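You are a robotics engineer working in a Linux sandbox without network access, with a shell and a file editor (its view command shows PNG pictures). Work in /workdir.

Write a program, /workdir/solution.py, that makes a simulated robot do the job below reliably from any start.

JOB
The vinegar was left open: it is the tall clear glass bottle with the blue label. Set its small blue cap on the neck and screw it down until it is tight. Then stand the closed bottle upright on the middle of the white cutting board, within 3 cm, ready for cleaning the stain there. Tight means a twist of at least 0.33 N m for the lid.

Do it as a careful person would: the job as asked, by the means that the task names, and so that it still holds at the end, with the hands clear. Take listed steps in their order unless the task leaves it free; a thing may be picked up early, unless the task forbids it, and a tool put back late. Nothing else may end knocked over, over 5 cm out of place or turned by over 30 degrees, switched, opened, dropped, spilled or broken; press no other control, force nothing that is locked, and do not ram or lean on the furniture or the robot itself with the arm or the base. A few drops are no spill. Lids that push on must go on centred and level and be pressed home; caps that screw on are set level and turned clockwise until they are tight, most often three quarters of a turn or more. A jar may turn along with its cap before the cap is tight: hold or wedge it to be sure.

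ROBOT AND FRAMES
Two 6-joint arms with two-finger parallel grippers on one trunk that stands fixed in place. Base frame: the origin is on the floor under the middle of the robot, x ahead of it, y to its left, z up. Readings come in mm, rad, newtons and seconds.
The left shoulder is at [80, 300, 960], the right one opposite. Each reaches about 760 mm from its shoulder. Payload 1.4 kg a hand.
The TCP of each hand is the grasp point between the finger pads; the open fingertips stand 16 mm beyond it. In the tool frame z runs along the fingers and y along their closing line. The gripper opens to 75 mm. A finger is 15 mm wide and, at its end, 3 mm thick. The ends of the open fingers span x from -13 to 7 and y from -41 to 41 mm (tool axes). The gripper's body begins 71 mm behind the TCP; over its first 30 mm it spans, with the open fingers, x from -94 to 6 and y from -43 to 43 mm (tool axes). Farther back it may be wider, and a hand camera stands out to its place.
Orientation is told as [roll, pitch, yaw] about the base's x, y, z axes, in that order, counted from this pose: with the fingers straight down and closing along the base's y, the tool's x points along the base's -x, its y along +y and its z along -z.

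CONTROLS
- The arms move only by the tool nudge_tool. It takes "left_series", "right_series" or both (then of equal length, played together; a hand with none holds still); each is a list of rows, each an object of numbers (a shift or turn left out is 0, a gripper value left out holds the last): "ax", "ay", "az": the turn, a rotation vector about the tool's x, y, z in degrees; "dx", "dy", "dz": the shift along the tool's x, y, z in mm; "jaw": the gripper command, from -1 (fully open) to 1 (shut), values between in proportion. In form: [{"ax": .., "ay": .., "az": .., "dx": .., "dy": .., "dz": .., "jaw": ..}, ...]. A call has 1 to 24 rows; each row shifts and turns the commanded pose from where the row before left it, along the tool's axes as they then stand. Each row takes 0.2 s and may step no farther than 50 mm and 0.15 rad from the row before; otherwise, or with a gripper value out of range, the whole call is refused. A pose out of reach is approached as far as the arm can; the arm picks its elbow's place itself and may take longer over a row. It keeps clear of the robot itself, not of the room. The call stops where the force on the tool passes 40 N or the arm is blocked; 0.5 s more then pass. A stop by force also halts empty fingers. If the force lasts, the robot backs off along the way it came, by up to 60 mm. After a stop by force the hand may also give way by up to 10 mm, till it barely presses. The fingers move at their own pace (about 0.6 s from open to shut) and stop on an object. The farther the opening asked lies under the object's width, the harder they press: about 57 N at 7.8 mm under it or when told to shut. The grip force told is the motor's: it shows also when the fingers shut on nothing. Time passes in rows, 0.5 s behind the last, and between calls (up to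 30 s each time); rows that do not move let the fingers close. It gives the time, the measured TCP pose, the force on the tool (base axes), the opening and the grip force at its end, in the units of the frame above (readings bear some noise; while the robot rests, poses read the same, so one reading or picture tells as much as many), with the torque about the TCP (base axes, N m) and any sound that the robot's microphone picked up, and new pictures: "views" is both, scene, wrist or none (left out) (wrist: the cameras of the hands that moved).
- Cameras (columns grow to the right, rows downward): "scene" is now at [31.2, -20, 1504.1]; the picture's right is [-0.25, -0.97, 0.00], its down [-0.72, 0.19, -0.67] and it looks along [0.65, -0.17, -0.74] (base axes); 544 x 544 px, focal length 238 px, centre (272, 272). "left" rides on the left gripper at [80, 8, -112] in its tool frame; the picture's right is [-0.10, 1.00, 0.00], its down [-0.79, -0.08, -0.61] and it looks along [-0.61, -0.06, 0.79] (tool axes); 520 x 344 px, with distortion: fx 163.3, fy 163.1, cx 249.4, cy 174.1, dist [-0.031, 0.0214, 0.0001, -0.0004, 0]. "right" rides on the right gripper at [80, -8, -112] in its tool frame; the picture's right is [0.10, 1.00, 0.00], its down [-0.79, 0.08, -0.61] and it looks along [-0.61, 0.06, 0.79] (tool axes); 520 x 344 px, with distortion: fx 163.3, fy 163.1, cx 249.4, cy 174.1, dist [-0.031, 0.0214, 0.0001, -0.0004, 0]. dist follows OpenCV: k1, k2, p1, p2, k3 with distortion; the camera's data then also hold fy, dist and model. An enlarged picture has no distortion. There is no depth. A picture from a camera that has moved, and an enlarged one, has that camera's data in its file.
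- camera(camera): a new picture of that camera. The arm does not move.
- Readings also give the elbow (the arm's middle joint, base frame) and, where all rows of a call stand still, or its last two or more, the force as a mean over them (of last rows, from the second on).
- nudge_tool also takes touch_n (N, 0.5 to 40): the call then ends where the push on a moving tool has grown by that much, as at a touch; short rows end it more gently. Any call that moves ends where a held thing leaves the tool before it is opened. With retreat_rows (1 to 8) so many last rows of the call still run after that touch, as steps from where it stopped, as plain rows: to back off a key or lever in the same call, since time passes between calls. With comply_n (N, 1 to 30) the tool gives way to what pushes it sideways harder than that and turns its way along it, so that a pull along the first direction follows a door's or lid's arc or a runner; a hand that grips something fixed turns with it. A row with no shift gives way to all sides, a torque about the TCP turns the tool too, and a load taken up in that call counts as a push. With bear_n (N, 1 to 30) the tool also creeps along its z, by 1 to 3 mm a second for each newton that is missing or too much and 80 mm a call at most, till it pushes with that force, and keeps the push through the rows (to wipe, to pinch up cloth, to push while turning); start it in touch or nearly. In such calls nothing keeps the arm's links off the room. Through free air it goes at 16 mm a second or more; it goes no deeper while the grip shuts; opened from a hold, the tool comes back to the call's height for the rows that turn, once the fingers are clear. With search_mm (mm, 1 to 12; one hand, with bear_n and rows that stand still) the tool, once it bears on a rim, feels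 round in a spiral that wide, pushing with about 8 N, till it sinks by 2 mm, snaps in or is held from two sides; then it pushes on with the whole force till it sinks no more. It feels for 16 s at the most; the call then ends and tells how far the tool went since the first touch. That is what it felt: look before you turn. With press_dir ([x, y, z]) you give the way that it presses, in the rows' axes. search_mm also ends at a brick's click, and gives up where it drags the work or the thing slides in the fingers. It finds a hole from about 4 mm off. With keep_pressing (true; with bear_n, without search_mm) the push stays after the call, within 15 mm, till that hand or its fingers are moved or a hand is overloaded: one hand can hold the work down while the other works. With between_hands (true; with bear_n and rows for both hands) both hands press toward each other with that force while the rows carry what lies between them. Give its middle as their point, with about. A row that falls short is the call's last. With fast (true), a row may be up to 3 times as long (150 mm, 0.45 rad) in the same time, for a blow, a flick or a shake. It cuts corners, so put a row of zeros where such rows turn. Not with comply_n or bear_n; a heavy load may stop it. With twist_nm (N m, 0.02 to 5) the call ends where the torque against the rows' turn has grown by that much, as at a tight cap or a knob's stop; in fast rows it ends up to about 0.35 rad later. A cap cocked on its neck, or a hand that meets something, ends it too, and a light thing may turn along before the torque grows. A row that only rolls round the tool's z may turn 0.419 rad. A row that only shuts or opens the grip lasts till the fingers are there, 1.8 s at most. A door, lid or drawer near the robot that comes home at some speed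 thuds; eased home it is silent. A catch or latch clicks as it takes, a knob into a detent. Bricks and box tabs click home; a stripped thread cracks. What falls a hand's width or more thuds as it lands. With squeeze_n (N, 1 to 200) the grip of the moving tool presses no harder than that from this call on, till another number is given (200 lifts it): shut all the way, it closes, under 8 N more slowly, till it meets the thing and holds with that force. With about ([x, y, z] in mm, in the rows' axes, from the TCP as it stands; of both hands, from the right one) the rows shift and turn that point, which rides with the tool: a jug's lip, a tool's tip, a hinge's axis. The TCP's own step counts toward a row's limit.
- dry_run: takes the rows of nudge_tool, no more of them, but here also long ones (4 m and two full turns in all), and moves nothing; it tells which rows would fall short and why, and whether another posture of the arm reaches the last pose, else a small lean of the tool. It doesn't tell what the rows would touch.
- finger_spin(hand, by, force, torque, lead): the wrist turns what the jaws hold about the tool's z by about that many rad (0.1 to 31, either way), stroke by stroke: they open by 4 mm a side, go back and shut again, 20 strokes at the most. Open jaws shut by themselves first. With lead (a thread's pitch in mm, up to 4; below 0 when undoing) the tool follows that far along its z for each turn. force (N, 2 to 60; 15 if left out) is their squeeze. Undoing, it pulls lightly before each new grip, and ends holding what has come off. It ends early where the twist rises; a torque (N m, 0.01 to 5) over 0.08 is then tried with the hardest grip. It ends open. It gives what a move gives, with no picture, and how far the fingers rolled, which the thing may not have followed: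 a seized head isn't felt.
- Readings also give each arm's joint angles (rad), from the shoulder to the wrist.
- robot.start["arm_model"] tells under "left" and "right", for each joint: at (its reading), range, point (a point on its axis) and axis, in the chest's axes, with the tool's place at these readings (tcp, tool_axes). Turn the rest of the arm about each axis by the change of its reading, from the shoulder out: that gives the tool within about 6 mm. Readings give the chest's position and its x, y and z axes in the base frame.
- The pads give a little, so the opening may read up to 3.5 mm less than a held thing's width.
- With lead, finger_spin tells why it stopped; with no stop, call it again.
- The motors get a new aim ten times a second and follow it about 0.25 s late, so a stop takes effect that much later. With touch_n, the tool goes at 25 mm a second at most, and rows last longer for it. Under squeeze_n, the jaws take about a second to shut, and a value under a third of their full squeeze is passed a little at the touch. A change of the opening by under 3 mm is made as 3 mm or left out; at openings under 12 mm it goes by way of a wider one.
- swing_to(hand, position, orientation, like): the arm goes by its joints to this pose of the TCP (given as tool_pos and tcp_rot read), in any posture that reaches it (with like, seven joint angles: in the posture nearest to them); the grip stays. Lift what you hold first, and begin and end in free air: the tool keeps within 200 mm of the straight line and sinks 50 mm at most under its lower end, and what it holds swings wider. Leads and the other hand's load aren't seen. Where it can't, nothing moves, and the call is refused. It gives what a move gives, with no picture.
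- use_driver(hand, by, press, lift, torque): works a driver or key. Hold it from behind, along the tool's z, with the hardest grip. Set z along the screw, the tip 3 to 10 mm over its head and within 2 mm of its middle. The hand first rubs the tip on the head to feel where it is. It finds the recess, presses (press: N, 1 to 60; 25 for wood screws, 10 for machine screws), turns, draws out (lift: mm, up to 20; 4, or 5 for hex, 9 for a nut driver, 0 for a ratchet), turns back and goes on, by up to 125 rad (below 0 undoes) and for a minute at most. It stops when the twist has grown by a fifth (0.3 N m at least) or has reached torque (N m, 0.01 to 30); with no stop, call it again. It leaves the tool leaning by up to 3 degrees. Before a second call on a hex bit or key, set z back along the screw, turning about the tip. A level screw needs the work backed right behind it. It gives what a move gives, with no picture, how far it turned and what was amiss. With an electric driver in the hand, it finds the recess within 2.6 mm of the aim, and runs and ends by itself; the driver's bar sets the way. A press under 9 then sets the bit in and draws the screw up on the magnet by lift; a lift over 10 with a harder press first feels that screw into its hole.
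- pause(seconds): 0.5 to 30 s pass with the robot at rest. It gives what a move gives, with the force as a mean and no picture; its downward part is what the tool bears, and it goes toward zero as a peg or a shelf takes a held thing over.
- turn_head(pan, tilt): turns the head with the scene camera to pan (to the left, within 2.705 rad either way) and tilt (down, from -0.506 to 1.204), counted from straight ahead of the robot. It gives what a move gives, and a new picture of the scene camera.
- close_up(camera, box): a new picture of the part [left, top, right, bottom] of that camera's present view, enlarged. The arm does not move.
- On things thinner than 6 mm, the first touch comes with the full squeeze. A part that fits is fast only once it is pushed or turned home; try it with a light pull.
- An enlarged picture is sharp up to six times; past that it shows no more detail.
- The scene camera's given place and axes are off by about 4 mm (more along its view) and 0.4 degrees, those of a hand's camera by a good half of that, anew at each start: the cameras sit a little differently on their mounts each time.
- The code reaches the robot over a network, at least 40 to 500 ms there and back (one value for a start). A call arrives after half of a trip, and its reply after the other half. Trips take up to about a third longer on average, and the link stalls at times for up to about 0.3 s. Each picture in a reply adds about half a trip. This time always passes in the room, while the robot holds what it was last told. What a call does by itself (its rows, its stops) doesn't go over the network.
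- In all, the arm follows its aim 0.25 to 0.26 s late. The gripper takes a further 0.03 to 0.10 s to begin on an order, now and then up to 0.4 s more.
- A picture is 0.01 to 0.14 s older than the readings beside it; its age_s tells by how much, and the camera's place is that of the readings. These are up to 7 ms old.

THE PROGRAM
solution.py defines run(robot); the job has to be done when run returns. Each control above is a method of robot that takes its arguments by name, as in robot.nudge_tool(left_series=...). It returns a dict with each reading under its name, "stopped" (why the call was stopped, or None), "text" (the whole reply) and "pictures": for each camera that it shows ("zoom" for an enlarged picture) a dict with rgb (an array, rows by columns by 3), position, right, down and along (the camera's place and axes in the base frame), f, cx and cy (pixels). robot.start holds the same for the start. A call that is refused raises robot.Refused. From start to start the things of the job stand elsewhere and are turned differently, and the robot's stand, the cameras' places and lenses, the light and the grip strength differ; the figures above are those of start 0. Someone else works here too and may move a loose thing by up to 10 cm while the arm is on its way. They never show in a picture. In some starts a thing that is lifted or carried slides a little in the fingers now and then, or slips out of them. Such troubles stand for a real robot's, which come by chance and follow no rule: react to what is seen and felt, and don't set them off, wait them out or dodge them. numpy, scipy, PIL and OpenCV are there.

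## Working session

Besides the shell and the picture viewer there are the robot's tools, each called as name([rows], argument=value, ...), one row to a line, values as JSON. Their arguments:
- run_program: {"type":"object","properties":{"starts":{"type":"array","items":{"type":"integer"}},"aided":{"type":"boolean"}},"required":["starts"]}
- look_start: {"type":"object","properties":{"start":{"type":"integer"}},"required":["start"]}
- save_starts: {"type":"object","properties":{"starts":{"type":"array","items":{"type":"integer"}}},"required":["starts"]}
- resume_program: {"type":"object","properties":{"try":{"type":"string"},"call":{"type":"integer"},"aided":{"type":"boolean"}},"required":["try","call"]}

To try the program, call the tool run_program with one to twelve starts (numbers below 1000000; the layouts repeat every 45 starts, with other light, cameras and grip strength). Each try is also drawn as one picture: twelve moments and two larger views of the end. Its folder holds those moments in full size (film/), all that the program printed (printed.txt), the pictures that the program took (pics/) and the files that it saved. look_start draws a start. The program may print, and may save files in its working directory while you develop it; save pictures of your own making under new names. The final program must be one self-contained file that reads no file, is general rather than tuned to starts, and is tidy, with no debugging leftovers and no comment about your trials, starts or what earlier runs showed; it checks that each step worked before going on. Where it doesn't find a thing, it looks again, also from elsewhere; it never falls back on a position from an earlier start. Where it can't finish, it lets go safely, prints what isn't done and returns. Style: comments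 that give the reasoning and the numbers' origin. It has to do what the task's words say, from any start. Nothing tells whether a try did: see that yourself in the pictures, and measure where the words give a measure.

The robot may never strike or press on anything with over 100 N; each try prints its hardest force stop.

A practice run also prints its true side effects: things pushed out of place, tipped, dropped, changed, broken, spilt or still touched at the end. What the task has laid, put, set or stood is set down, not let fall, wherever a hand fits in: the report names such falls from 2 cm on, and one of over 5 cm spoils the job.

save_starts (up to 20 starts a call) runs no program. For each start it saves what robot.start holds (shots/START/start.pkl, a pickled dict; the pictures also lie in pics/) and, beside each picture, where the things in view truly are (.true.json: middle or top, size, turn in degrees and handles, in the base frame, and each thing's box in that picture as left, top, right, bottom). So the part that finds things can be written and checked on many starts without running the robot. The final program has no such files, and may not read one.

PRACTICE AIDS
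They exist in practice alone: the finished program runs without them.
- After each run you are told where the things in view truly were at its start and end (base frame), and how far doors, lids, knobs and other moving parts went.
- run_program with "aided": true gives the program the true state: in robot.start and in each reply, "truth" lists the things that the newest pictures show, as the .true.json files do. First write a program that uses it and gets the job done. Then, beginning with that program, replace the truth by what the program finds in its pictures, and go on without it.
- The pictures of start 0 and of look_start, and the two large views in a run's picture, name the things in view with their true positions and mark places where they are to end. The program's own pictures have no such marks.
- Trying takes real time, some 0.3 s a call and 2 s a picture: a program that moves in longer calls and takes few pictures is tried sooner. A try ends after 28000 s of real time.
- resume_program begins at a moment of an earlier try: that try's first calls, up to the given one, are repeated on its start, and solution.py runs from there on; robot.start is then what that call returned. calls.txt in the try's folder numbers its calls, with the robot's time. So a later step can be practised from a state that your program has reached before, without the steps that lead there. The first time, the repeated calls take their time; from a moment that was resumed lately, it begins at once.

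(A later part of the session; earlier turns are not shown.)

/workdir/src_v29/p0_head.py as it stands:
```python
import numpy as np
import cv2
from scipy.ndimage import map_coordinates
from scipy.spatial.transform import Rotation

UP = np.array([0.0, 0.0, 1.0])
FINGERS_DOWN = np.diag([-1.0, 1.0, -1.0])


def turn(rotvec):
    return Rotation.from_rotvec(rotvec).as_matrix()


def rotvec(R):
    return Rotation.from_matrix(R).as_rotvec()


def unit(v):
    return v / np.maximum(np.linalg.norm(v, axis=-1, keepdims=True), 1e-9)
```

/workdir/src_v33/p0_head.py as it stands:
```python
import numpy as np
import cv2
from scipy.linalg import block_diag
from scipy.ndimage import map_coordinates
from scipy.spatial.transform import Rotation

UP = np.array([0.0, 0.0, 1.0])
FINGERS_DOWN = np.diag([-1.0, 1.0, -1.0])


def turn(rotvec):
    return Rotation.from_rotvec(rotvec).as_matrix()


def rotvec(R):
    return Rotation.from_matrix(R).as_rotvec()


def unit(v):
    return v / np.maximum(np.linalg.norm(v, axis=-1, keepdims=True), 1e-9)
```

```bash
cd /workdir && cat src/p4_job.py
```

```text
# ---------------------------------------------------------------------------------------------------------------------
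# The job

# The mouth is higher than the shoulders, where the fingers cannot point down. At this lean the left hand can swing
# 70 degrees round the neck, and its camera sees cap and ring from the side.
TURN_LEAN, STROKE = 65, 70
# At that lean the camera hangs lower than the fingertips and needs the counter's edge; at this one it does not.
STEEP_LEAN = 45
# Near the bottle's centre of weight, and so low that the gripper does not hide the ring from the other hand.
BODY_LEAN, BODY_Z = 70, 88.0
# Level fingers reach farthest, and a bottle held just under its ring hangs upright by itself.
NECK_LEAN, NECK_Z = 93, 197.0
CAP_OPENING, STROKE_OPENING = 52, 48  # 10 and 8 mm to spare on each side of the cap

# Squeezes. The cap is thin, so it gets the harder one only for the last few degrees.
BOTTLE_SQUEEZE, CAP_SQUEEZE, TIGHTENING_SQUEEZE = 60, 32, 50
# Twists as the arms read them. Their joints' friction adds up to 0.15, which is all that a free cap reads.
# TIGHT is the 0.33 that is asked for, that friction, and as much again to be sure.
SNUG, TIGHT, JUST_TIGHT = 0.22, 0.6, 0.48

# Points on the hand in the tool's axes: the corners of the gripper's body, the outline of the fingers at
# CAP_OPENING, and the camera.
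FINGER = ((0, 30, 16), (0, 40, -25), (-45, 42, -30), (-44, 62, -70))
HAND = np.array([(x, y, z) for x in (6, -44, -94) for y in (-43, 0, 43) for z in (-71, -101)]
                + [(x, side * y, z) for side in (1, -1) for x, y, z in FINGER], float)
CAMERA, CAMERA_R = np.array([80.0, 0, -112]), 18.0


def cap_grip(cap, heading, lean):
    """The pose that takes a cap off the counter. The fingers' lowest corner, 16 mm beyond the TCP and 7 mm to its
    side, stays 2 mm above it."""
    corner = 16 * np.cos(np.radians(lean)) + 7 * np.sin(np.radians(lean))
    return cap + (corner + 2 - CAP_HALF) * UP - 2 * ahead(heading), grip_axes(heading, lean)


def room_by_bottle(p, R, ring):
    """The level gap between a hand at this pose and the bottle."""
    points = p + np.vstack([HAND, CAMERA]) @ R.T
    radius = np.interp(points[:, 2] - ring[2] + RING_Z, TAPER_Z, [BODY_R, RING_R])
    radius[-1] += CAMERA_R
    return (np.linalg.norm(points[:, :2] - ring[:2], axis=1) - radius).min()


class Job:
    def __init__(self, robot):
        self.link = Link(robot)
        self.left, self.right = Arm(self.link, "left"), Arm(self.link, "right")
        self.edge = find_edge(View(robot.start["pictures"]["scene"]))
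        self.board = self.ring = self.cap = None  # from the last survey; `cap` only while it lies on the counter
        self.calibrated = False
        self.seated = self.capped = self.tight = False  # the cap was set on; is seen on; was felt and seen tight
        self.cap_lean = None                 # while the left hand carries the cap: the lean at which it took it
        self.held = self.held_axis = None    # the cap's middle and axis in the left tool's axes
        self.lifted = None                   # while a hand bears the bottle: what set_down needs to know

    # ---- looking round

    def rest(self, arm):
        """Back from the counter and out of the head camera's way."""
        if arm is self.left:
            arm.move(np.array([320.0, 400, 980]), grip_axes(10, 35))
        else:
            arm.move(np.array([270.0, -500, 980]), grip_axes(-10, 35))

    def calibrate(self):
        """Three postures, all in front of the counter, tell the joints' offsets apart."""
        for arm, side in ((self.left, 1), (self.right, -1)):
            arm.calibrate(span=9)
            arm.move(np.array([360.0, 300 * side, 970]), grip_axes(0, 15))  # up first, clear of the counter's edge
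            arm.place(np.array([400.0, 240 * side, 1020]), grip_axes(-20 * side, 70), within=5, height=5)
            arm.calibrate()
            self.rest(arm)
            arm.calibrate()
        self.calibrated = True

    def stretches(self):
        """The counter as far as the arms reach, in two overlapping boxes as high as the bottle."""
        return [((self.edge - 20, y0, COUNTER), (self.edge + 340, y1, COUNTER + 250))
                for y0, y1 in ((-110, 380), (-600, 120))]

    def head_views(self, pan, tilt):
        wide = View(self.link.call("turn_head", pan=pan, tilt=tilt)["pictures"]["scene"])
        self.edge = find_edge(wide)
        return [(View(self.link.enlarge("scene", wide, box_corners(low, high))), low[:2], high[:2])
                for low, high in self.stretches()]

    def hand_views(self, arm, y, heading):
        """From over the counter's front, leaning so that the bottle's neck shows under the fingers."""
        arm.move(np.array([self.edge - 70, y, COUNTER + 270]), grip_axes(heading, 50))
        arm.calibrate()
        views = [(arm.enlarge(box_corners(low, high)), low[:2], high[:2]) for low, high in self.stretches()]
        self.rest(arm)
        return views

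    def lookouts(self):
        """The head sees best; the hands see what one thing hides behind another."""
        if not NOHEAD: yield self.head_views(-0.05, 0.75)  # DBG
        if not NOHEAD: yield self.head_views(-0.2, 0.9)  # DBG
#FINAL        yield self.head_views(-0.05, 0.75)
#FINAL        yield self.head_views(-0.2, 0.9)
        yield self.hand_views(self.left, 330, -30)
        yield self.hand_views(self.right, -300, 15)

    def survey(self):
        """Finds the board, the bottle and the cap, from as many places as it takes."""
        board = ring = None
        capped = False
        for views in self.lookouts():
            SCENES.extend((self.link.calls, v[0]) for v in views)  # DBG
            board = board or find_board(*views[1])
            if board and (ring is None or self.seated and not capped):
                ring, capped = find_bottle(views, board, self.seated) or (ring, capped)
            if ring is None:
                continue
            loose = not capped and self.cap_lean is None
            cap = find_cap(views, board, ring) if loose else None
            if cap is not None or not loose:
                self.board, self.ring, self.cap, self.capped = board, ring, cap, capped
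                self.tight = self.tight and capped
                log('SURVEY edge', self.edge, 'board', self.board[0], 'ring', self.ring, 'capped', self.capped, 'cap', self.cap)  # DBG
                tr(self.link, 'survey')  # DBG
                return
        raise Setback(f"the {'board' if board is None else 'bottle' if ring is None else 'cap'} is not to be seen")

    # ---- choosing the next step

    def cap_heading(self, ring, lean):
        """The best heading for picking the cap up with the bottle standing there, or None."""
        options = []
        for heading in range(-45, 50, 5):
            p, R = cap_grip(self.cap, heading, lean)
            # The hand comes down on a slant, and may be 8 mm off until it has seen the cap from close by.
            by_bottle = min(room_by_bottle(p + d * (UP - 0.4 * ahead(heading)), R, ring) for d in (0, 40, 80, 120)) - 8
            camera = p + R @ CAMERA
            top = COUNTER + BOARD[2] * (off_board(self.board, camera) < CAMERA_R)
            by_counter = np.hypot(max(self.edge - camera[0], 0), max(camera[2] - top, 0)) - CAMERA_R
            room = min(by_bottle, by_counter)
            if room > 6:  # past 30 mm of room, a straight wrist is worth more
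                options.append((min(room, 30) - 0.1 * abs(heading - self.left.bearing(self.cap)), heading))
        headings = [heading for _, heading in sorted(options, reverse=True)]
        return next((h for h in headings if self.left.reaches(*cap_grip(self.cap, h, lean))), None)

    def strain(self, spots):
        """How far a bottle stands beyond where both hands can work on it. By the arm model, the left hand makes a
        whole stroke up to 612 mm from its shoulder, and the right one holds from the side up to 692 mm."""
        return np.maximum(self.left.distance(spots) - 612, self.right.distance(spots) - 692)

    def work_spots(self):
        """Places to close the bottle at, the best first: within easy reach, but well in from the counter's edge and
        beside the board."""
        low, high = (self.edge + BODY_R + 23, -60), (self.edge + 200, 220)
        spots = level_grid(low, high, COUNTER + RING_Z, 8).reshape(-1, 3)
        spots = spots[(self.strain(spots) < -6) & (off_board(self.board, spots) > BODY_R + 15)]
        cost = (np.maximum(self.strain(spots), -35) - 0.3 * np.minimum(spots[:, 0] - self.edge, 90)
                + 0.05 * np.linalg.norm(spots - self.ring, axis=1))
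        return list(spots[np.argsort(cost)])

    def passes_cap(self, spot):
        """Whether the bottle would come closer than a finger's breadth to the loose cap on its way to the spot."""
        if self.cap is None:
            return False
        gaps = np.linalg.norm(np.linspace(self.ring, spot, 20)[:, :2] - self.cap[:2], axis=1) - BODY_R - CAP_R
        return gaps.min() < min(21, gaps[0]) or gaps[-1] < 26

    def take_next_step(self):
        if self.tight:
            return self.deliver()
        workable = bool(self.strain(self.ring) < 0 and off_board(self.board, self.ring) > BODY_R - 8)
        if self.cap_lean is not None:
            return self.close() if workable and self.cap_lean == TURN_LEAN else self.put_cap_aside()
        # Best, the bottle is closed where it stands; else at the best spot that leaves the way to the cap free.
        for spot in [self.ring] * workable + self.work_spots()[::3]:
            if not self.passes_cap(spot) and (self.capped or self.cap_heading(spot, TURN_LEAN) is not None):
                return self.close() if spot is self.ring else self.fetch(spot)
        # Else the cap is in the way, or lies too far in, and is moved first.
        if not self.capped and self.cap_heading(self.ring, STEEP_LEAN) is not None:
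            self.pick_cap(STEEP_LEAN)
            return self.put_cap_aside()
        # Else the bottle stands over the cap, and is lifted away from it.
        return self.fetch(self.free_spot())

    def free_spot(self):
        for spot in self.work_spots():
            if self.cap is None or np.linalg.norm((spot - self.cap)[:2]) > 110:  # room for the hand between them
                return spot
        raise Setback("there is no free place for the bottle within reach of both hands")

    # ---- the bottle

    def sight_bottle(self, arm, spread):
        if self.capped:
            arm.sight(screwed_cap_shape, self.ring + HOME * UP, spread)
        else:
            arm.sight(ring_shape, self.ring, spread)

    def take_bottle(self, arm, headings, lean, height, width, short=-5):
        """Grips the bottle `height` over its foot, from the first heading that comes within `short` of its axis.
        Gives that heading."""
        p = self.ring + (height - RING_Z) * UP
        lookout = p + max(138 - height, 0) * UP  # from any lower, the gripper hides the ring

        def way_in():
            for heading in headings:
                if arm.reaches(p - short * ahead(heading), grip_axes(heading, lean)):
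                    return heading, grip_axes(heading, lean), ahead(heading)
            raise Setback(f"the bottle is out of the {arm.side} hand's reach")

        # Head camera and arm may disagree by 30 mm, so the first look is from a safe way off.
        heading, R, forward = way_in()
        arm.move(lookout - 135 * forward, R, opening=FULL_OPENING)
        arm.calibrate()
        self.sight_bottle(arm, 32)
        heading, R, forward = way_in()
        arm.place(lookout - 80 * forward, R)
        arm.look()
        self.sight_bottle(arm, 10)
        # The open fingers pass the body with under 5 mm a side: line up with their tips 9 mm from it, then go slowly.
        arm.place(p - (BODY_R + 16 + 9) * forward, R)
        if np.linalg.norm(arm.move(p + 2 * forward, R, step=12)) > 14:
            raise Setback("the hand did not get round the bottle")
        arm.grip(BOTTLE_SQUEEZE)
        if not arm.holds(width, 8):
            raise Setback("the bottle is not between the fingers")
        arm.relax()
        tr(self.link, 'took bottle')  # DBG
        return heading

    def carry(self, arm, shift, rise, swing):
        """Lifts the gripped bottle by `rise`, moves it by `shift` while the hand swings round it, and sets it down.
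        It is glass, so it stays as low as the way allows."""
        (p, R), empty, opening = arm.pose(), arm.load, arm.read("opening")
        arm.load += 0.85 * BOTTLE_WEIGHT  # a little too little, or it would be jerked up

        def bring(point, axes, within=np.inf):
            self.lifted = arm, empty, point, axes
            for _ in range(8):
                sag = -arm.heave(point, axes)[2]
                # Rid of its load, the hand springs up by 80 mm, and the fingers close on the narrower part.
                if sag < -30 or abs(arm.read("opening") - opening) > 6:
                    raise Setback("the bottle slipped from the fingers")
                if within < np.inf:
                    arm.bear(0.6 * np.clip(sag, -15, 15))
                if abs(sag) < within:
                    return
            raise Setback("the bottle does not follow the hand")

        bring(p + 15 * UP, R, within=5)
        bring(p + rise * UP, R, within=5)
        tr(self.link, 'lifted')  # DBG
        steps = int(np.linalg.norm(shift[:2]) / 35) + 1  # short ones, so that the height is kept right
        for share in np.arange(1, steps + 1) / steps:
            axes = turn(np.radians(share * swing) * UP) @ R
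            bring(p + share * shift * [1, 1, 0] + rise * UP, axes, within=7)
        tr(self.link, 'carried')  # DBG
        for height in np.linspace(rise - shift[2], -4, 4)[1:]:
            bring(p + shift + height * UP, axes)
        tr(self.link, 'lowered')  # DBG
        self.set_down()

    def set_down(self):
        """Hands the bottle's weight over to what is under it, a quarter at a time. A bottle that is still in the
        air sinks until it stands."""
        arm, empty, goal, R = self.lifted
        p = arm.pose()[0]
        if p[2] - goal[2] > 30 or arm.read("opening") < MOUTH_R:
            # It has slipped out and stands already: open first, lest the fingers drag it over.
            arm.open()
            arm.load = empty
            arm.heave(*arm.pose())
        else:
            for load in np.linspace(arm.load, empty, 5)[1:]:
                arm.load = load
                arm.heave(p - 2 * UP, R)
            arm.relax()
        self.lifted = None
        tr(self.link, 'set down')  # DBG

    def withdraw(self, arm):
        """Lets go, draws back along the fingers until they are clear of the bottle, and rests. A cap that is not on
        the thread would fall, so it is lifted clear and kept."""
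        if arm is self.left and self.cap_lean is not None:
            p, R = arm.pose()
            arm.move(p + 35 * UP, R, step=10)
< truncated lines 284-301 >
...ot) or off_board(self.board, np.linspace(self.ring, spot, 20)).min() < BODY_R + 7
        self.carry(arm, spot - self.ring, 22 + 18 * crosses, arm.bearing(spot) - heading)
        self.withdraw(arm)

    def deliver(self):
        """Stands the closed bottle on the middle of the board."""
        ck(self, 'deliver')  # DBG
        arm, goal = self.right, np.r_[self.board[0], COUNTER + BOARD[2] + RING_Z]

        def heading_at(ring):
            return arm.bearing(ring) + 10  # a little from the right, out of the head camera's way

        def reaches(ring, spare):
            heading = heading_at(ring)
            return arm.reaches(ring + (BODY_Z - RING_Z) * UP + spare * ahead(heading), grip_axes(heading, BODY_LEAN))

        if not reaches(goal, -12):
            raise Setback("the middle of the board is out of reach")
        if not reaches(self.ring, 15):
            return self.fetch(self.free_spot())
        headings = [heading_at(self.ring), arm.bearing(self.ring)]
        heading = self.take_bottle(arm, headings, BODY_LEAN, BODY_Z, 2 * BODY_R)
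        self.carry(arm, goal - self.ring, goal[2] - self.ring[2] + 24, heading_at(goal) - heading)
        self.withdraw(arm)

    # ---- the cap

    def grip_cap(self):
        self.left.grip(CAP_SQUEEZE)
        if not self.left.holds(2 * CAP_R, 3.5):
            raise Setback("the cap is not between the fingers")

    def pick_cap(self, lean):
        ck(self, 'pick')  # DBG
        arm, heading = self.left, self.cap_heading(self.ring, lean)
        if heading is None:
            raise Setback("the hand has no room to take the cap")
        (p, R), forward = cap_grip(self.cap, heading, lean), ahead(heading)
        arm.move(p - 130 * forward + 110 * UP, R, opening=CAP_OPENING)
        arm.calibrate()
        # Two looks on the way down; the lower one is from where the camera still sees over the counter's edge.
        arm.move(p - 40 * forward + 95 * UP, R)
        arm.look()
        arm.sight(cap_shape, self.cap, 32)
        arm.place(p - 5 * forward + 55 * UP, R)
        arm.look()
        arm.sight(cap_shape, self.cap, 8)
        arm.place(p + 20 * UP, R)
        if np.linalg.norm(arm.move(p, R, step=8)) > 7:
            raise Setback("the hand did not get down to the cap")
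        self.grip_cap()
        # The fingers have pushed the cap to their middle, and it lies level.
        p1, R1 = arm.pose()
        self.held, self.held_axis, self.cap_lean = R1.T @ (self.cap - p1) * [1, 0, 1], R1.T @ UP, lean
        arm.move(p + 30 * UP - 5 * forward, R, step=15)
        if not arm.holds(2 * CAP_R, 3.5):
            raise Setback("the cap slipped from the fingers")
        tr(self.link, 'picked')  # DBG

    def sight_held_cap(self, shape):
        """Sees how the cap lies in the fingers. It can slide along the pads and pitch between them, no more."""
        arm = self.left
        arm.look()
        p, R = arm.pose()
        near = p + R @ self.held
        view = arm.enlarge(box_corners(near - CAP_R - 8, near + CAP_R + 8))
        centres = near + level_grid((-8, -8), (8.1, 8.1), 0, 0.8).reshape(-1, 3) @ R.T[[0, 2, 1]]
        axes = R @ turn(np.outer(np.radians([0, -6, 6, -12, 12]), [0, 1, 0])) @ self.held_axis
        centre, axis = fit(view, shape, centres, 0.8, axes, (R * [3, 0.5, 3]).T, np.radians(5) * R.T[1:2])
        self.held, self.held_axis = R.T @ (centre - p), R.T @ axis
        log('  held', self.held, self.held_axis)  # DBG

    def cap_pose(self, centre, heading, tilt=0.0):
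        """The left hand's pose that puts the held cap's middle there, its far side raised by `tilt`."""
        R = grip_axes(heading, np.degrees(np.arctan2(-self.held_axis[0], -self.held_axis[2])) + tilt)
        return centre - R @ self.held, R

    def put_cap_aside(self):
        """Sets the held cap down left of the bottle, so near the edge that it can be taken at TURN_LEAN."""
        arm = self.left
        place = np.array([self.edge + 85, max(self.ring[1] + 130, 270), COUNTER + CAP_HALF])
        heading = arm.bearing(place)
        if arm.pose()[0][2] > COUNTER + 70:
            arm.move(*self.cap_pose(place + 100 * UP, heading))
        arm.move(*self.cap_pose(place + 25 * UP, heading), step=25)
        arm.move(*self.cap_pose(place, heading), step=8)
        arm.move(*arm.pose(), push=wrench(down=1.2))  # enough to sink 14 mm, should it still hover
        arm.relax()
        arm.open(CAP_OPENING)
        self.cap_lean = None
        p, R = arm.pose()
        arm.move(p + 50 * UP - 10 * ahead(heading), R, step=15)
        self.withdraw(arm)

    def seat_cap(self, heading):
        """Sets the held cap level on the thread.

        The cap has less play on the mouth than the hand can be aimed to. So it is hooked on: set down 4 mm short with
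        its far side raised, pushed forward until its near wall meets the neck, and only then levelled.
        """
        arm, forward, hook = self.left, ahead(heading), 8

        def at(ahead_by, height, tilt):
            return self.cap_pose(self.ring + ahead_by * forward + height * UP, heading, tilt)

        def sweep(start, end, down):
            arm.follow([at(*stage) for stage in np.linspace(start, end, 10)], push=wrench(down))

        # Up first, drawing back from the bottle, until the cap is over the mouth's height.
        p, R = arm.pose()
        if p[0] > self.edge:
            p = p - 45 * unit(R[:, 2] * [1, 1, 0])
        arm.move(np.r_[p[:2], self.ring[2] + ON_MOUTH + 24], R)
        arm.move(*at(-15, ON_MOUTH + 25, hook))
        arm.calibrate()
        self.sight_bottle(arm, 24)
        for _ in range(4):
            # Cap and ring are measured in the same look, so the camera's own error drops out.
            arm.place(*at(-4, ON_MOUTH + 10, hook))
            self.sight_held_cap(held_cap_shape)
            self.sight_bottle(arm, 6)
            arm.place(*at(-4, ON_MOUTH + 8, hook), within=1.2)
            tr(self.link, 'above')  # DBG
            # A push of 1 to 2 N outweighs the joints' friction, and is too light to twist the cap in the fingers.
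            heights, pushes = np.linspace(ON_MOUTH + 6, ON_MOUTH - 2, 6), np.linspace(0, 1, 6)
            arm.follow([at(-4, height, hook) for height in heights], push=[wrench(down) for down in pushes])
            sweep((-3.5, ON_MOUTH - 2, hook), (3.5, ON_MOUTH - 4, hook), down=1.5)
            sweep((3.5, ON_MOUTH - 4, hook), (0, ON_THREAD + 1, 0), down=2)
            self.sight_held_cap(seated_cap_shape)
            p, R = arm.pose()
            height = (p + R @ self.held - arm.measure(ring_shape, self.ring, 7)[0])[2]
            log('  seated?', '%.1f %.1f' % (height, tilt_of(R @ self.held_axis)))  # DBG
            tr(self.link, 'seated')  # DBG
            if height < ON_THREAD + 3 and tilt_of(R @ self.held_axis) < 4:
                self.cap_lean, self.seated = None, True
                return
            arm.move(p + (ON_MOUTH + 12 - height) * UP, R, step=8)
        raise Setback("the cap does not go over the neck")

    def regrip(self, centre, heading, since):
        """Swings the open hand back round the cap from the heading `since`, and takes it again."""
        arm = self.left
        # The TCP 4 mm over the cap's middle keeps the fingertips off the ring.
        self.held, self.held_axis = [grip_axes(0, TURN_LEAN).T @ v for v in ([1.0, 0, -4], UP)]
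        arm.follow([self.cap_pose(centre, h) for h in np.linspace(since, heading, 13)[1:]])
        arm.look()
        centre = arm.measure(screwed_cap_shape, centre, 8)[0]
        p, R = self.cap_pose(centre, heading)
        if np.linalg.norm(arm.pose()[0] - p) > 2.5:
            arm.place(p, R, within=2, height=2.5)
        self.grip_cap()
        p, R = arm.pose()
        self.held = R.T @ (centre - p) * [1, 0, 1]

    def twist(self):
        """Both hands feel the same twist, and their mean halves the error of either."""
        return (self.left.read("torque")[2] - self.right.read("torque")[2]) / 2

    def stroke(self, heading, last):
        """Turns the cap clockwise up to the heading `last`, or until it is tight, and opens. Gives the cap's middle,
        the heading reached and whether it is tight."""
        arm, hold = self.left, self.right.pose()
        p, R = arm.pose()
        start = p + R @ self.held
        centre, twist, most, hard_steps = start.copy(), 0.0, 0.0, 0
        while heading > last and most < TIGHT and hard_steps < 9:
            # A free cap is turned by 10 degrees between readings. A snug one gains about 0.04 N m a degree and is
            # turned by 2.5, with both arms braced against the twist.
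            snug = most > SNUG
            if snug:
                if not hard_steps:
                    arm.grip(TIGHTENING_SQUEEZE)
                hard_steps += 1
                self.right.follow([hold], push=wrench(down=2, twist=twist))
            headings = [heading - 2.5] if snug else np.linspace(heading, max(heading - 10, last), 5)[1:]
            # The light push makes the cap follow its thread.
            arm.follow([self.cap_pose(centre, h) for h in headings], push=wrench(down=2.5, twist=-twist * snug))
            heading, twist = headings[-1], self.twist()
            most = max(most, twist)
            # The aim follows where the neck holds the hand, so that no side force builds up.
            p, R = arm.pose()
            centre[:2] += (0.2 if snug else 0.6) * (p + R @ self.held - centre)[:2]
            log('  twist %.0f %.2f' % (heading, twist))  # DBG
        if hard_steps:  # both arms unwind together, or they would jolt the bottle
            for share in (0.5, 0):
                arm.follow([self.cap_pose(centre, heading + 2 * (1 - share))], push=wrench(twist=-twist * share))
                self.right.follow([hold], push=wrench(twist=twist * share))
        arm.relax()
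        arm.open(STROKE_OPENING)
        tr(self.link, 'stroke')  # DBG
        # After nine hard steps the pads are sliding, and the cap is as tight as they can make it.
        return (centre + start) / 2, heading, most >= (JUST_TIGHT if hard_steps == 9 else TIGHT)

    def take_seated_cap(self, heading):
        """Takes up a cap that is on the thread already."""
        arm, cap, R = self.left, self.ring + (ON_THREAD + HOME) / 2 * UP, grip_axes(heading, TURN_LEAN)
        arm.move(cap - 120 * ahead(heading) + 30 * UP, R, opening=STROKE_OPENING)
        arm.move(cap - 45 * ahead(heading) + 10 * UP, R)
        arm.calibrate()
        self.sight_bottle(arm, 28)
        arm.place(cap + 4 * UP, R, step=12)
        self.regrip(cap, heading, heading)

    def check_cap_home(self, near):
        """A cap that is cocked on its thread feels tight too, but stands high or aslant."""
        self.left.look()
        cap, axis = self.left.measure(cap_shape, near, 8, tilt=5)
        height = (cap - self.left.measure(ring_shape, cap - HOME * UP, 3)[0])[2]
        log('  closed?', '%.1f %.1f' % (height, tilt_of(axis)))  # DBG
        if height > (HOME + ON_THREAD) / 2 or tilt_of(axis) > 5:
            raise Setback("the cap is stuck before it is down")

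    def close(self):
        """The right hand holds the bottle from the side, and the left one screws the cap on."""
        ck(self, 'close')  # DBG
        hold = self.take_bottle(self.right, range(80, 45, -5), BODY_LEAN, BODY_Z, 2 * BODY_R)
        if self.cap is not None:
            self.pick_cap(TURN_LEAN)
        # The right gripper hides the ring unless the hands' headings are 65 degrees apart, or 88 from higher up.
        over_neck = self.ring + 24 * UP
        span = [h for h in range(-70, hold - 64, 5) if self.left.reaches(over_neck, grip_axes(h, TURN_LEAN), 0.15)]
        if len(span) < 6:
            raise Setback("the left hand cannot turn the cap there")
        first, last = span[-1], max(span[0], span[-1] - STROKE)
        log('  span', hold, first, last)  # DBG
        if self.capped:
            heading = first
            self.take_seated_cap(heading)
        else:
            heading = min(first, hold - 88)
            self.seat_cap(heading)
        ck(self, 'seated')  # DBG
        for _ in range(18):  # a turn and a quarter even with the shortest strokes
            centre, heading, tight = self.stroke(heading, last)
            if tight:
                break
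            self.regrip(centre, first, heading)
            heading = first
        else:
            raise Setback("the cap turns without getting tight")
        self.check_cap_home(centre)
        self.tight = True
        self.withdraw(self.left)
        self.withdraw(self.right)

    # ---- the whole

    def let_go(self):
        """After a setback: the bottle is set down, then the left hand draws back while the right one may still
        steady it, then the right one."""
        if not self.left.holds(2 * CAP_R, 3.5):
            self.cap_lean = None
        if self.lifted:
            attempt(self.set_down)
        for arm in (self.left, self.right):
            attempt(self.withdraw, arm)

    def undone(self):
        """What the last survey leaves to be done. The head camera's error mostly cancels between bottle and board;
        16 mm leaves half of the 30 that are allowed for the rest of it."""
        centred = self.ring is not None and np.linalg.norm(self.ring[:2] - self.board[0]) < 16
        return (["the cap is not screwed tight on the bottle"] * (not self.tight)
                + ["the bottle does not stand on the middle of the board"] * (not centred))

    def work(self):
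        setbacks = 0
        # The job is four steps at most. The rest is for setbacks, of which eight show that it cannot be done.
        for _ in range(24):
            try:
                if not self.calibrated:
                    self.calibrate()
                self.survey()
                if not self.undone():
                    print("Done: the bottle is closed tight and stands on the middle of the board.")
                    return
                self.take_next_step()
            except Setback as setback:
                print(f"Setback: {setback}.")
                log('SETBACK', setback)  # DBG
                tr(self.link, 'setback')  # DBG
                ck(self, 'setback')  # DBG
                self.let_go()
                setbacks += 1
                if setbacks == 8:
                    break
        if self.cap_lean is not None:
            attempt(self.put_cap_aside)
        print(f"Not done: {' and '.join(self.undone())}.")


def attempt(step, *arguments):
    """For the steps that get the hands free. One that is stopped is tried again from where it got to."""
    for _ in range(2):
        try:
            return step(*arguments)
        except Setback as setback:
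            print(f"Setback while letting go: {setback}.")
            log('SETBACK in let_go', setback)  # DBG


def run(robot):
    try:  # DBG
        Job(robot).work()  # DBG
    finally:  # DBG
        dump()  # DBG
#FINAL    Job(robot).work()
```

```bash
cd /workdir && sed -n 280,304p src/p4_job.py; cat src/p2_arm.py; ls runs/035_start46 runs/035_start46/film
```

```text
        the thread would fall, so it is lifted clear and kept."""
        if arm is self.left and self.cap_lean is not None:
            p, R = arm.pose()
            arm.move(p + 35 * UP, R, step=10)
        else:
            arm.open()
        p, R = arm.pose()
        if p[0] > self.edge - 60:
            back = -unit(R[:, 2] * [1, 1, 0])
            arm.move(p + 70 * back + 8 * UP, R, step=15)
            arm.move(p + 140 * back + max(COUNTER + 140 - p[2], 8) * UP, R)
        self.rest(arm)

    def fetch(self, spot):
        """Moves the bottle along the counter by its neck, with the nearer hand."""
        ck(self, 'fetch %s' % spot)  # DBG
        # The right arm has to cross the board, so the left one is given 30 mm.
        arm = self.left if self.left.distance(self.ring) < self.right.distance(self.ring) + 30 else self.right
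        # The fingertips stand 16 mm beyond the TCP, so they hold the neck even from 8 mm short.
        heading = self.take_bottle(arm, [arm.bearing(self.ring)], NECK_LEAN, NECK_Z, 2 * NECK_R, short=8)
        # The hand flexes by 6 mm and its height is sure to 7; the cap, if it is in the way, is 18 mm high.
        crosses = self.passes_cap(spot) or off_board(self.board, np.linspace(self.ring, spot, 20)).min() < BODY_R + 7
        self.carry(arm, spot - self.ring, 22 + 18 * crosses, arm.bearing(spot) - heading)
        self.withdraw(arm)

# ---------------------------------------------------------------------------------------------------------------------
# What a hand's camera tells about the hand itself

def straight_edges(view):
    """The room's straight edges in a hand's picture: the normal of each one's plane of sight, the ray to its middle
    and its length in pixels."""
    rgb = 255 * (blur(view.rgb, 0.6) / 255) ** 0.7  # lifts the shadows
    finder = cv2.createLineSegmentDetector(cv2.LSD_REFINE_STD, 0.8, 0.6, 1.0)
    found = [np.zeros((0, 4))]
    # The turquoise paint ends in edges that show only in colour.
    for image in (rgb.mean(2), 128 + 3 * blur(rgb[..., 0] - rgb[..., 1])):
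        lines = finder.detect(np.clip(image, 0, 255).astype(np.uint8))[0]
        if lines is not None:
            found.append(lines.reshape(-1, 4) + 0.5)
    lines = np.vstack(found)
    length = np.linalg.norm(lines[:, 2:] - lines[:, :2], axis=1)
    x, y = (((lines[:, :2] + lines[:, 2:]) / 2 - view.centre) / view.f).T
    # The open gripper's outline in its own picture, in focal lengths from the centre.
    on_gripper = (y > -0.2) & (np.abs(x) < np.interp(y, [-0.2, 0.25, 0.5, 0.75, 1.2], [0.36, 0.78, 0.78, 0.6, 0.45]))
    keep = (length > 15) & ~on_gripper
    a, b = view.rays(lines[keep, :2]), view.rays(lines[keep, 2:])
    return unit(np.cross(a, b)), unit(a + b), length[keep]


def attitude_error(view, span):
    """The turn, of up to `span` degrees about each axis, that lays the edges of walls, cupboards and counter along
    the base's axes; and its covariance."""
    normal, middle, length = straight_edges(view)
    noise = 0.003 + 0.3 / length  # of an edge's direction: the lens, and a third of a pixel at its ends

    def misses(R):
        across = np.sqrt(np.maximum(1 - (middle @ np.swapaxes(R, -1, -2)) ** 2, 0.05))
        return normal @ np.swapaxes(R, -1, -2) / across, across

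    # First the best of all turns a degree apart; the nearest of them may still be 0.012 rad off.
    steps = np.radians(np.arange(-span, span + 0.1))
    turns = turn(np.stack(np.meshgrid(steps, steps, steps), -1).reshape(-1, 3))
    nearest = np.abs(misses(turns)[0]).min(2)
    R = turns[(np.exp(-0.5 * (nearest / np.hypot(noise, 0.012)) ** 2) @ length).argmax()]
    # Then least squares in which edges that follow no axis count less and less.
    each = np.arange(len(length))
    for i in range(12):
        miss, across = misses(R)
        axis = np.abs(miss).argmin(1)
        miss, scatter = miss[each, axis], np.hypot(noise, 0.012 * 0.6 ** i)
        weight = 1 / (scatter * (1 + (miss / scatter) ** 2 / 2)) ** 2
        J = np.cross(normal, R[axis]) / across[each, axis, None]
        info = (J.T * weight) @ J + np.eye(3) / 0.1 ** 2  # with no edges at all, it is known to 0.1 rad
        R = R @ turn(-np.linalg.solve(info, (J.T * weight) @ miss))
    return rotvec(R), np.linalg.inv(info)


def finger_middle(view, p, R):
    """How far along the tool's y the picture shows the middle between the fingers, and how well (0 to 1) their outer
    edges mirror each other about it. The true middle is at 0, so this is the error of the camera's mount."""
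    z, y = np.meshgrid(np.arange(-25, 13.0), np.arange(0, 65.05, 0.1), indexing="ij")
    x = np.full(y.shape, 7.0)  # the fingers' side that faces the camera
    light = np.sqrt(blur(view.rgb.mean(2), 0.7))
    a, b = [np.maximum(np.diff(sample(light, view.project(p + np.stack([x, side * y, z], -1) @ R.T))), 0)
            for side in (1, -1)]
    shifts = np.arange(-120, 121)  # in tenths of a mm, twice the error
    match = np.array([(a * np.roll(b, k, 1)).sum() for k in shifts]) / np.sqrt((a * a).sum() * (b * b).sum() + 1e-9)
    return 0.05 * shifts[match.argmax()], match.max()


# ---------------------------------------------------------------------------------------------------------------------
# The arms

FINGERS_DOWN = np.diag([-1.0, 1.0, -1.0])  # the tool's axes at the orientation [0, 0, 0]
FULL_OPENING = 75.0

# Each joint is a spring between its aim and its angle. These are measured on the arms, from shoulder to wrist:
STIFFNESS = np.array([80, 80, 80, 10, 10, 10]) * 1e3           # N mm per rad
FRICTION = np.array([3.6, 12, 9, 7.5, 4.5, 5]) * 1e-3          # rad by which a free joint stops short
LOAD_FRICTION = np.array([0.1, 0.2, 0.14, 0.03, 0.03, 0.03])   # share of its give that a loaded joint adds to that
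# The elbow is straight at 0.24 rad. Close to that, the arm settles too slowly to be aimed.
ELBOW_MIN = 0.45


def grip_axes(heading, lean):
    """The tool's axes with the fingers closing level, swung up by `lean` from straight down towards `heading`."""
    return turn(np.radians(heading) * UP) @ turn([0, -np.radians(lean), 0]) @ FINGERS_DOWN


def wrench(down=0.0, twist=0.0):
    """A push downwards and a twist about the upright, counterclockwise from above, in N and N mm."""
    return np.array([0, 0, -down, 0, 0, 1000 * twist])


def jaw_for(opening):
    return float(1 - 2 * opening / FULL_OPENING)


class Chain:
    """An arm's six joints, from robot.start["arm_model"]. `offset` is what they lie off their readings."""

    def __init__(self, start, side):
        model, axes, chest = start["arm_model"][side], np.array(start["chest axes"], float), start["chest position"]
        self.used = np.linalg.norm(model["axis"], axis=1) > 0.5  # one of the seven readings has no joint
        self.home = np.array(model["at"])[self.used]
        self.low, self.high = np.array(model["range"])[self.used].T
        self.floor = np.where(np.arange(6) == 2, ELBOW_MIN, self.low)
        self.points = np.array(model["point"])[self.used] @ axes + chest
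        self.axes = unit(np.array(model["axis"])[self.used] @ axes)
        self.tcp = np.array(model["tcp"]) @ axes + chest
        self.tool = Rotation.from_matrix((np.array(model["tool_axes"]) @ axes).T).as_matrix()
        self.offset = np.zeros(6)

    def forward(self, q):
        """The tool's place, its axes and the Jacobian."""
        R, t, points, axes = np.eye(3), np.zeros(3), [], []
        steps = turn(self.axes * (q + self.offset - self.home)[:, None])
        for point, axis, step in zip(self.points, self.axes, steps):
            points.append(R @ point + t)
            axes.append(R @ axis)
            R, t = R @ step, t + R @ (point - step @ point)
        p = R @ self.tcp + t
        return p, R @ self.tool, np.vstack([np.cross(axes, p - np.array(points)).T, np.array(axes).T])

    def inverse(self, p, R, q, low=None):
        """The joint angles near q that come closest to the pose, by damped least squares, and the mm they miss by."""
        low = self.floor if low is None else low
        weight = np.array([1, 1, 1, 200, 200, 200.0])  # a turn counts as at the hand's length
        damping = 25 * np.eye(6)
        for _ in range(40):
            p1, R1, J = self.forward(q)
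            miss, J = np.r_[p - p1, rotvec(R @ R1.T)] * weight, J * weight[:, None]
            dq = np.linalg.solve(J.T @ J + damping, J.T @ miss)
            stopped = (q + dq < low) | (q + dq > self.high)
            if stopped.any():  # the other joints make up for one at its limit
                dq, free = (np.clip(q + dq, low, self.high) - q) * stopped, J * ~stopped
                dq += np.linalg.solve(free.T @ free + damping, free.T @ (miss - J @ dq))
            if np.abs(dq).max() < 3e-5:
                break
            q = np.clip(q + dq * min(1, 0.3 / np.abs(dq).max()), low, self.high)
        return q, np.linalg.norm(miss)


class Link:
    """The robot's controls and its latest readings."""

    def __init__(self, robot):
        self.robot, self.reading = robot, dict(robot.start)
        self.calls = 0  # DBG

    def call(self, name, **arguments):
        fuzz(self)  # DBG
        try:
            reply = getattr(self.robot, name)(**arguments)
        except self.robot.Refused as refusal:
            raise Setback(f"{name} was refused: {refusal}") from None
        self.reading.update(reply)
        self.calls += 1  # DBG
        return reply

    def enlarge(self, camera, view, points):
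        """A picture of the part of the view that holds the points; it is sharp up to six times."""
        pixels = view.project(points)
        half = view.size / 2 * np.clip((np.ptp(pixels, axis=0) / view.size).max(), 1 / 6, 1)
        middle = np.clip((pixels.min(0) + pixels.max(0)) / 2, half, view.size - half)
        box = [int(round(v)) for v in np.r_[middle - half, middle + half]]
        return self.call("close_up", camera=camera, box=box)["pictures"]["zoom"]


class Arm:
    """Moves a hand to true poses, in the frame in which the head camera sees the counter."""

    def __init__(self, link, side):
        self.link, self.side = link, side
        self.as_read, self.actual = Chain(link.reading, side), Chain(link.reading, side)
        self.aim = self.read_pose()  # the commanded pose, which the rows of nudge_tool go on from
        self.shift = np.zeros(3)     # what the last sight of a thing showed the hand's place to be off by
        self.load = 0.0              # the weight that the commands allow for
        self.attitudes, self.middles = [], []
        self.picture = None

    def read(self, name):
        return self.link.reading[f"{self.side}_{name}"]

    def read_pose(self):
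        R = Rotation.from_euler("xyz", self.read("tcp_rot")).as_matrix() @ FINGERS_DOWN
        return np.array(self.read("tool_pos"), float), R

    def joints(self):
        """The joint readings, worked out from the tool's pose, which is read more finely."""
        q = np.array(self.read("joint angles"))[self.as_read.used]
        return self.as_read.inverse(*self.read_pose(), q, self.as_read.low - 0.1)[0]

    def pose(self):
        p, R, _ = self.actual.forward(self.joints())
        return p + self.shift, R

    def bearing(self, point):
        """The heading from the shoulder to the point."""
        d = point - self.actual.points[0]
        return np.degrees(np.arctan2(d[1], d[0]))

    def distance(self, points):
        return np.linalg.norm((points - self.actual.points[0])[..., :2], axis=-1)

    def reaches(self, p, R, margin=0.1):
        """The margin (rad) to each joint's limit leaves room for its give and for corrections."""
        q, miss = self.actual.inverse(p - self.shift, R, self.actual.home)
        return miss < 1 and (q > self.actual.floor + margin).all() and (q < self.actual.high - margin).all()

    # ---- looking

    def view(self, picture):
        (p0, R0), (p, R) = self.read_pose(), self.pose()
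        return View(picture, R @ R0.T, p - R @ R0.T @ p0 - R[:, 1] * np.median(self.middles or 0))

    def look(self):
        self.picture = self.link.call("camera", camera=self.side)["pictures"][self.side]
        return self.view(self.picture)

    def enlarge(self, points):
        return self.view(self.link.enlarge(self.side, self.view(self.picture), points))

    def measure(self, shape, near, spread, tilt=0.0):
        """The centre and axis of a thing in the last look, within `spread` of `near` and `tilt` of upright."""
        view = self.enlarge(box_corners(near - spread - CAP_R - 2, near + spread + CAP_R + 2))
        grain = max(0.8, spread / 16)
        centres = frustum(view, near, spread, grain)
        return fit(view, shape, centres, grain, [UP], 20 * np.eye(3), np.radians(tilt) * np.eye(3)[:2])

    def sight(self, shape, place, spread):
        """Finds a thing in the last look and takes it as the landmark for the hand's next moves."""
        self.shift += place - self.measure(shape, place, spread)[0]

    def calibrate(self, span=3):
        """Takes a look, and fits the joints' offsets to the hand's true attitude in this and all earlier ones."""
        error, covariance = attitude_error(self.look(), span)
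        J = self.actual.forward(self.joints())[2][3:]
        info = np.linalg.inv(covariance + np.radians(0.3) ** 2 * np.eye(3))  # the camera's mount is that uncertain
        self.attitudes.append((J, error + J @ self.actual.offset, info))
        trust = np.ones(len(self.attitudes))
        for _ in range(8):
            # The hand lies 2 to 6 degrees off but only some mm, so most of the error is in the wrist.
            A, b = np.diag(np.radians([0.7, 0.7, 0.7, 3, 3, 3]) ** -2.0), np.zeros(6)
            for weight, (J, seen, info) in zip(trust, self.attitudes):
                A, b = A + weight * J.T @ info @ J, b + weight * J.T @ info @ seen
            offset = np.linalg.solve(A, b)
            # A look that is a degree at odds with the others has probably matched the wrong edges.
            trust = [1 / (1 + (np.linalg.norm(seen - J @ offset) / 0.015) ** 2) for J, seen, _ in self.attitudes]
        self.actual.offset = offset
        middle, match = finger_middle(View(self.picture), *self.read_pose())
        if match > 0.65:  # against a dark background, the fingers' edges do not show
            self.middles.append(middle)
        log('cal', self.side, np.degrees(error), np.degrees(offset), 'mid %.2f %.2f' % (middle, match))  # DBG

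    # ---- moving

    def commands(self, poses, push):
        """The joints' aims that bring the hand through the poses, bearing its load and pressing with `push`."""
        q = self.joints()
        anchor, way, commands = q.copy(), np.zeros(6), []
        for (p, R), extra in zip(poses, np.broadcast_to(push, (len(poses), 6))):
            q, miss = self.actual.inverse(p - self.shift, R, q)
            if miss > 12:  # more than the open fingers forgive
                raise Setback(f"the {self.side} hand cannot reach {p.round()}")
            # Friction holds each joint back against the way it last went; 0.0012 rad is under a mm at the hand.
            moved = np.abs(q - anchor) > 0.0012
            way[moved], anchor[moved] = np.sign(q - anchor)[moved], q[moved]
            give = self.actual.forward(q)[2].T @ (extra + wrench(down=-self.load)) / STIFFNESS
            lead = give + way * (FRICTION + LOAD_FRICTION * np.abs(give))
            commands.append(np.clip(q + lead, self.as_read.floor, self.as_read.high))
        self.miss = miss  # DBG
        return commands

    def send(self, name, **arguments):
        stopped = self.link.call(name, **arguments)["stopped"]
        if stopped:
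            self.aim = self.read_pose()
            log('STOP', self.link.reading['text'])  # DBG
            raise Setback(stopped)

    def follow(self, poses, push=np.zeros(6), opening=None):
        """Goes through the poses, one row each where they are close enough (50 mm, 0.15 rad; 24 rows a call)."""
        rows, aim = [], self.aim
        for command in self.commands(poses, push):
            (p0, R0), (p1, R1, _) = aim, self.as_read.forward(command)
            w = rotvec(R0.T @ R1)
            n = int(max(np.linalg.norm(p1 - p0) / 48, np.linalg.norm(w) / 0.145)) + 1
            for k in range(n):
                step = np.r_[(R0 @ turn(w * k / n)).T @ (p1 - p0), np.degrees(w)] / n
                rows.append(dict(zip(("dx", "dy", "dz", "ax", "ay", "az"), map(float, step))))
            aim = p1, R1
        if opening is not None:
            rows[0]["jaw"] = jaw_for(opening)
        for i in range(0, len(rows), 24):
            self.send("nudge_tool", **{self.side + "_series": rows[i:i + 24]})
        self.aim = aim
        movelog(self, *poses[-1], self.miss)  # DBG

    def move(self, p, R, step=35, **options):
        """Goes straight to the pose, by at most `step` mm a row, and gives the miss. It eases in and out, or the soft
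        arm would swing; that makes the middle of the way 1.5 times as fast as its mean."""
        p0, R0 = self.pose()
        w = rotvec(R0.T @ R)
        n = int(1.5 * max(np.linalg.norm(p - p0) / step, np.linalg.norm(w) / (step * 0.003), 3)) + 1
        f = np.arange(1, n + 1) / n
        self.follow([(p0 + (p - p0) * s, R0 @ turn(w * s)) for s in f * f * (3 - 2 * f)], **options)
        return self.pose()[0] - p

    def place(self, p, R, within=1.5, height=3.0, **options):
        """Moves until the hand is there. Its height is the least sure, as the shoulder has the most friction."""
        for _ in range(4):
            miss = self.move(p, R, **options)
            if np.linalg.norm(miss[:2]) < within and abs(miss[2]) < height:
                break
            self.bear(-0.3 * np.clip(miss[2], -10, 10))

    def relax(self):
        """Aims the hand at where it is, so that it does not spring off when it lets go."""
        self.move(*self.pose())

    def heave(self, p, R):
        """Moves under a load and gives the miss. The arm yields about 12 mm per N, and nudge_tool would take an aim
        that far over the hand for a blocked arm."""
        command, like = self.commands([(p, R)], np.zeros(6))[0], np.zeros(7)
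        like[self.as_read.used] = command
        p1, R1, _ = self.as_read.forward(command)
        orientation = Rotation.from_matrix(R1 @ FINGERS_DOWN).as_euler("xyz")
        self.send("swing_to", hand=self.side, position=p1.tolist(), orientation=orientation.tolist(),
                  like=like.tolist())
        self.aim = p1, R1
        movelog(self, p, R, self.miss)  # DBG
        return self.pose()[0] - p

    def bear(self, sag):
        """Allows for the further weight that would make the hand sag by so many mm."""
        J = self.actual.forward(self.joints())[2][2]
        self.load += sag / (J * J / STIFFNESS).sum()

    def grip(self, force):
        self.link.call("nudge_tool", **{self.side + "_series": [{"jaw": 1}]}, squeeze_n=force)
        log('grip', self.side, self.read('opening'), self.read('gripper_force'), self.pose()[0].round(1), sounds(self.link.reading))  # DBG

    def holds(self, width, tolerance):
        """The pads give, so the opening reads about a mm under the width."""
        return abs(self.read("opening") + 1 - width) < tolerance

    def open(self, opening=FULL_OPENING):
        self.link.call("nudge_tool", **{self.side + "_series": [{"jaw": jaw_for(opening)}]})
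        log('open', self.side, self.read('opening'), self.pose()[0].round(1), sounds(self.link.reading))  # DBG


runs/035_start46:
calls.txt
film
film.png
fits.pkl
log.txt
pics
printed.txt
scenes.pkl
solution.py
states.pkl

runs/035_start46/film:
00_0s.png
01_41s.png
02_74s.png
03_118s.png
04_182s.png
05_234s.png
06_285s.png
07_318s.png
08_352s.png
09_383s.png
10_426s.png
11_459s.png
```

```bash
cd /workdir && cat src/p0_head.py src/dbg.py; sed -n 155,215p runs/035_start46/calls.txt | cut -c1-200
```

```text
"""Screws the cap onto the vinegar bottle and stands the bottle on the cutting board.

The head camera tells roughly where bottle, cap and board are. A bottle that stands too far back for both hands is
first fetched forward. The right hand then holds its body while the left one sets the cap on the neck and turns it
in strokes until the twist shows it tight. Last, the right hand carries the bottle to the middle of the board.

The arms are soft and their readings lie some degrees off. So each hand finds its thing again with its own camera
just before it grips, and every move is commanded with the give of the joints allowed for. Between steps the counter
is surveyed anew and the next step is chosen from what is seen: that makes good a slip or a thing that was moved.

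Lengths are in mm, forces in N and twists in N m. Headings, leans and tilts are in degrees, other angles in rad.
"""
import cv2
import numpy as np
from scipy.linalg import block_diag
from scipy.ndimage import map_coordinates
from scipy.spatial.transform import Rotation

# ---------------------------------------------------------------------------------------------------------------------
# The things. All sizes are measured on them; where they stand is found in the pictures.

COUNTER = 850.0                         # height of the counter's top
SLAB = 30.0                             # thickness of its dark slab, over pale cupboards
BOARD = np.array([190.0, 300.0, 11.0])  # width, length, thickness

BOTTLE_WEIGHT = 7.0
BODY_R, NECK_R, MOUTH_R = 33.0, 14.6, 13.7
# Clear glass hardly shows, so the bottle is known by the blue ring that the cap has left on its neck.
RING_R, RING_HALF = 15.42, 2.05         # radius, half height
RING_Z = 216.0                          # of its middle over the bottle's foot
TAPER_Z = (131.0, 196.0)                # between these heights the body narrows to the neck

CAP_R, CAP_TOP_R, CAP_LIP_R = 15.6, 14.6, 15.8
CAP_HALF = 8.8
# Height of the cap's middle over the ring's: resting on the mouth, resting on the thread, screwed down.
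ON_MOUTH, ON_THREAD, HOME = 26.5, 14.5, 11.4

UP = np.array([0.0, 0.0, 1.0])


class Setback(Exception):
    """A step has not worked. The hands let go, and the job goes on from a new survey."""


def turn(rotation_vector):
    return Rotation.from_rotvec(rotation_vector).as_matrix()


def rotvec(R):
    return Rotation.from_matrix(R).as_rotvec()


def unit(v):
    return v / np.maximum(np.linalg.norm(v, axis=-1, keepdims=True), 1e-9)


def ahead(heading):
    return np.array([np.cos(np.radians(heading)), np.sin(np.radians(heading)), 0])


def tilt_of(axis):
    return np.degrees(np.arccos(np.clip(axis[2], -1, 1)))


def level_grid(low, high, z, step):
    x, y = np.meshgrid(np.arange(low[0], high[0], step), np.arange(low[1], high[1], step), indexing="ij")
    return np.stack([x, y, np.full(x.shape, z)], -1)


def box_corners(low, high):
    return np.array(np.meshgrid(*zip(low, high)), float).reshape(3, -1).T



import pickle
np.set_printoptions(precision=2,suppress=True,linewidth=200)
_LOG=open('log.txt','w'); FITS=[]; SCENES=[]; STATES={}; MOVES=[]; LAST=[]; FOUND=[]; NOHEAD=False; FUZZ={}
def log(*a): print(*a,file=_LOG,flush=True)
def sounds(r): return [l for l in r['text'].split('\n') if not l.startswith(('time_s','left_','right_','chest','head pan','left joints allow','right joints allow','scene','truth','taken')) and 'picture' not in l] or ''
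def movelog(a,p,R,miss):
    p1,R1=a.pose(); r=a.link.reading; z=R1[:,2]
    log(f"{a.link.calls} {r['time_s']:.0f}s {a.side[0]}",p1.round(0),'h%.0f l%.0f'%(np.degrees(np.arctan2(z[1],z[0])),np.degrees(np.arccos(-z[2]))),'e',(p1-p).round(1),'a',np.degrees(rotvec(R1@R.T)).round(1),'ld %.1f'%a.load,'Fz',a.read('ft_force')[2],'Tz',a.read('torque')[2],'o',a.read('opening'),'el %.2f'%a.read('joint angles')[3] if a.read('joint angles')[3]<0.75 else '','MISS %.0f'%miss if miss>1 else '',sounds(r))
def tr(link,tag=''):
    if not link.reading.get('truth'): return
    T=link.call('camera',camera='scene')['truth']
    log('   TRUE',tag,*[(o['name'][:3],o['centre'],o['yaw'],o['tilt']) for o in T if o['name'] in('condiment bottle','plastic board') or o['name']=='lid' and o['size'][0]<40])
def fuzz(link): pass
def pack(v): return dict(v.__dict__,rgb=v.rgb.astype(np.uint8))
def dump():
    pickle.dump([(t,pack(v),*r) for t,v,*r in FITS],open('fits.pkl','wb')); pickle.dump([(t,pack(v)) for t,v in SCENES],open('scenes.pkl','wb'))
def ck(job,tag):
    arm=lambda a:{k:(v.__dict__ if isinstance(v,Chain) else v) for k,v in a.__dict__.items() if k not in('link','picture')}
    STATES[str(job.link.calls)]=pickle.dumps(dict(calls=job.link.calls,left=arm(job.left),right=arm(job.right),job={k:v for k,v in job.__dict__.items() if k not in('link','left','right')}|{'lifted':None}))
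    log('== CK',tag,'call',job.link.calls); pickle.dump(STATES,open('states.pkl','wb'))
def restore(robot):
    s=pickle.loads(STATE); job=Job.__new__(Job); job.__dict__.update(s['job']); job.link=Link(robot); job.link.calls=s['calls']
    for side in('left','right'):
        a=Arm.__new__(Arm); a.__dict__.update(s[side]); a.link=job.link; setattr(job,side,a)
        for k in('as_read','actual'):
            c=Chain.__new__(Chain); c.__dict__=s[side][k]; setattr(a,k,c)
    return job
155 221.9 s nudge_tool
156 223.6 s nudge_tool
157 225.3 s nudge_tool
158 225.6 s camera
159 226.8 s swing_to
160 227.7 s swing_to
161 228.7 s swing_to
162 229.7 s swing_to
163 230.7 s swing_to
164 231.6 s swing_to
165 232.6 s swing_to
166 233.6 s swing_to
167 233.8 s camera
168 234.9 s swing_to
169 235.9 s swing_to
170 236.9 s swing_to
171 237.9 s swing_to
172 239.6 s nudge_tool
173 239.9 s camera
174 241.0 s nudge_tool
175 242.7 s nudge_tool
176 243.9 s nudge_tool
177 246.3 s nudge_tool
178 248.1 s nudge_tool
179 253.1 s nudge_tool
180 254.3 s turn_head
181 254.8 s close_up
182 255.1 s close_up
183 257.2 s camera
184 262.0 s nudge_tool
185 262.3 s camera
186 262.7 s close_up
187 264.6 s nudge_tool
188 266.4 s nudge_tool
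189 266.7 s camera
190 267.1 s close_up
191 269.0 s nudge_tool
192 270.8 s nudge_tool
193 273.2 s nudge_tool
194 274.3 s nudge_tool
195 276.1 s nudge_tool
196 276.3 s camera
197 277.5 s swing_to
198 278.5 s swing_to
199 279.5 s swing_to
200 279.8 s camera
201 280.9 s swing_to
202 281.7 s swing_to
203 282.0 s camera
204 283.3 s nudge_tool
205 284.3 s swing_to
206 284.5 s camera
207 285.6 s nudge_tool
208 287.4 s nudge_tool
209 288.4 s nudge_tool
210 290.8 s nudge_tool
211 292.6 s nudge_tool
212 297.1 s nudge_tool
213 298.4 s turn_head
214 298.8 s close_up
215 299.1 s close_up
```

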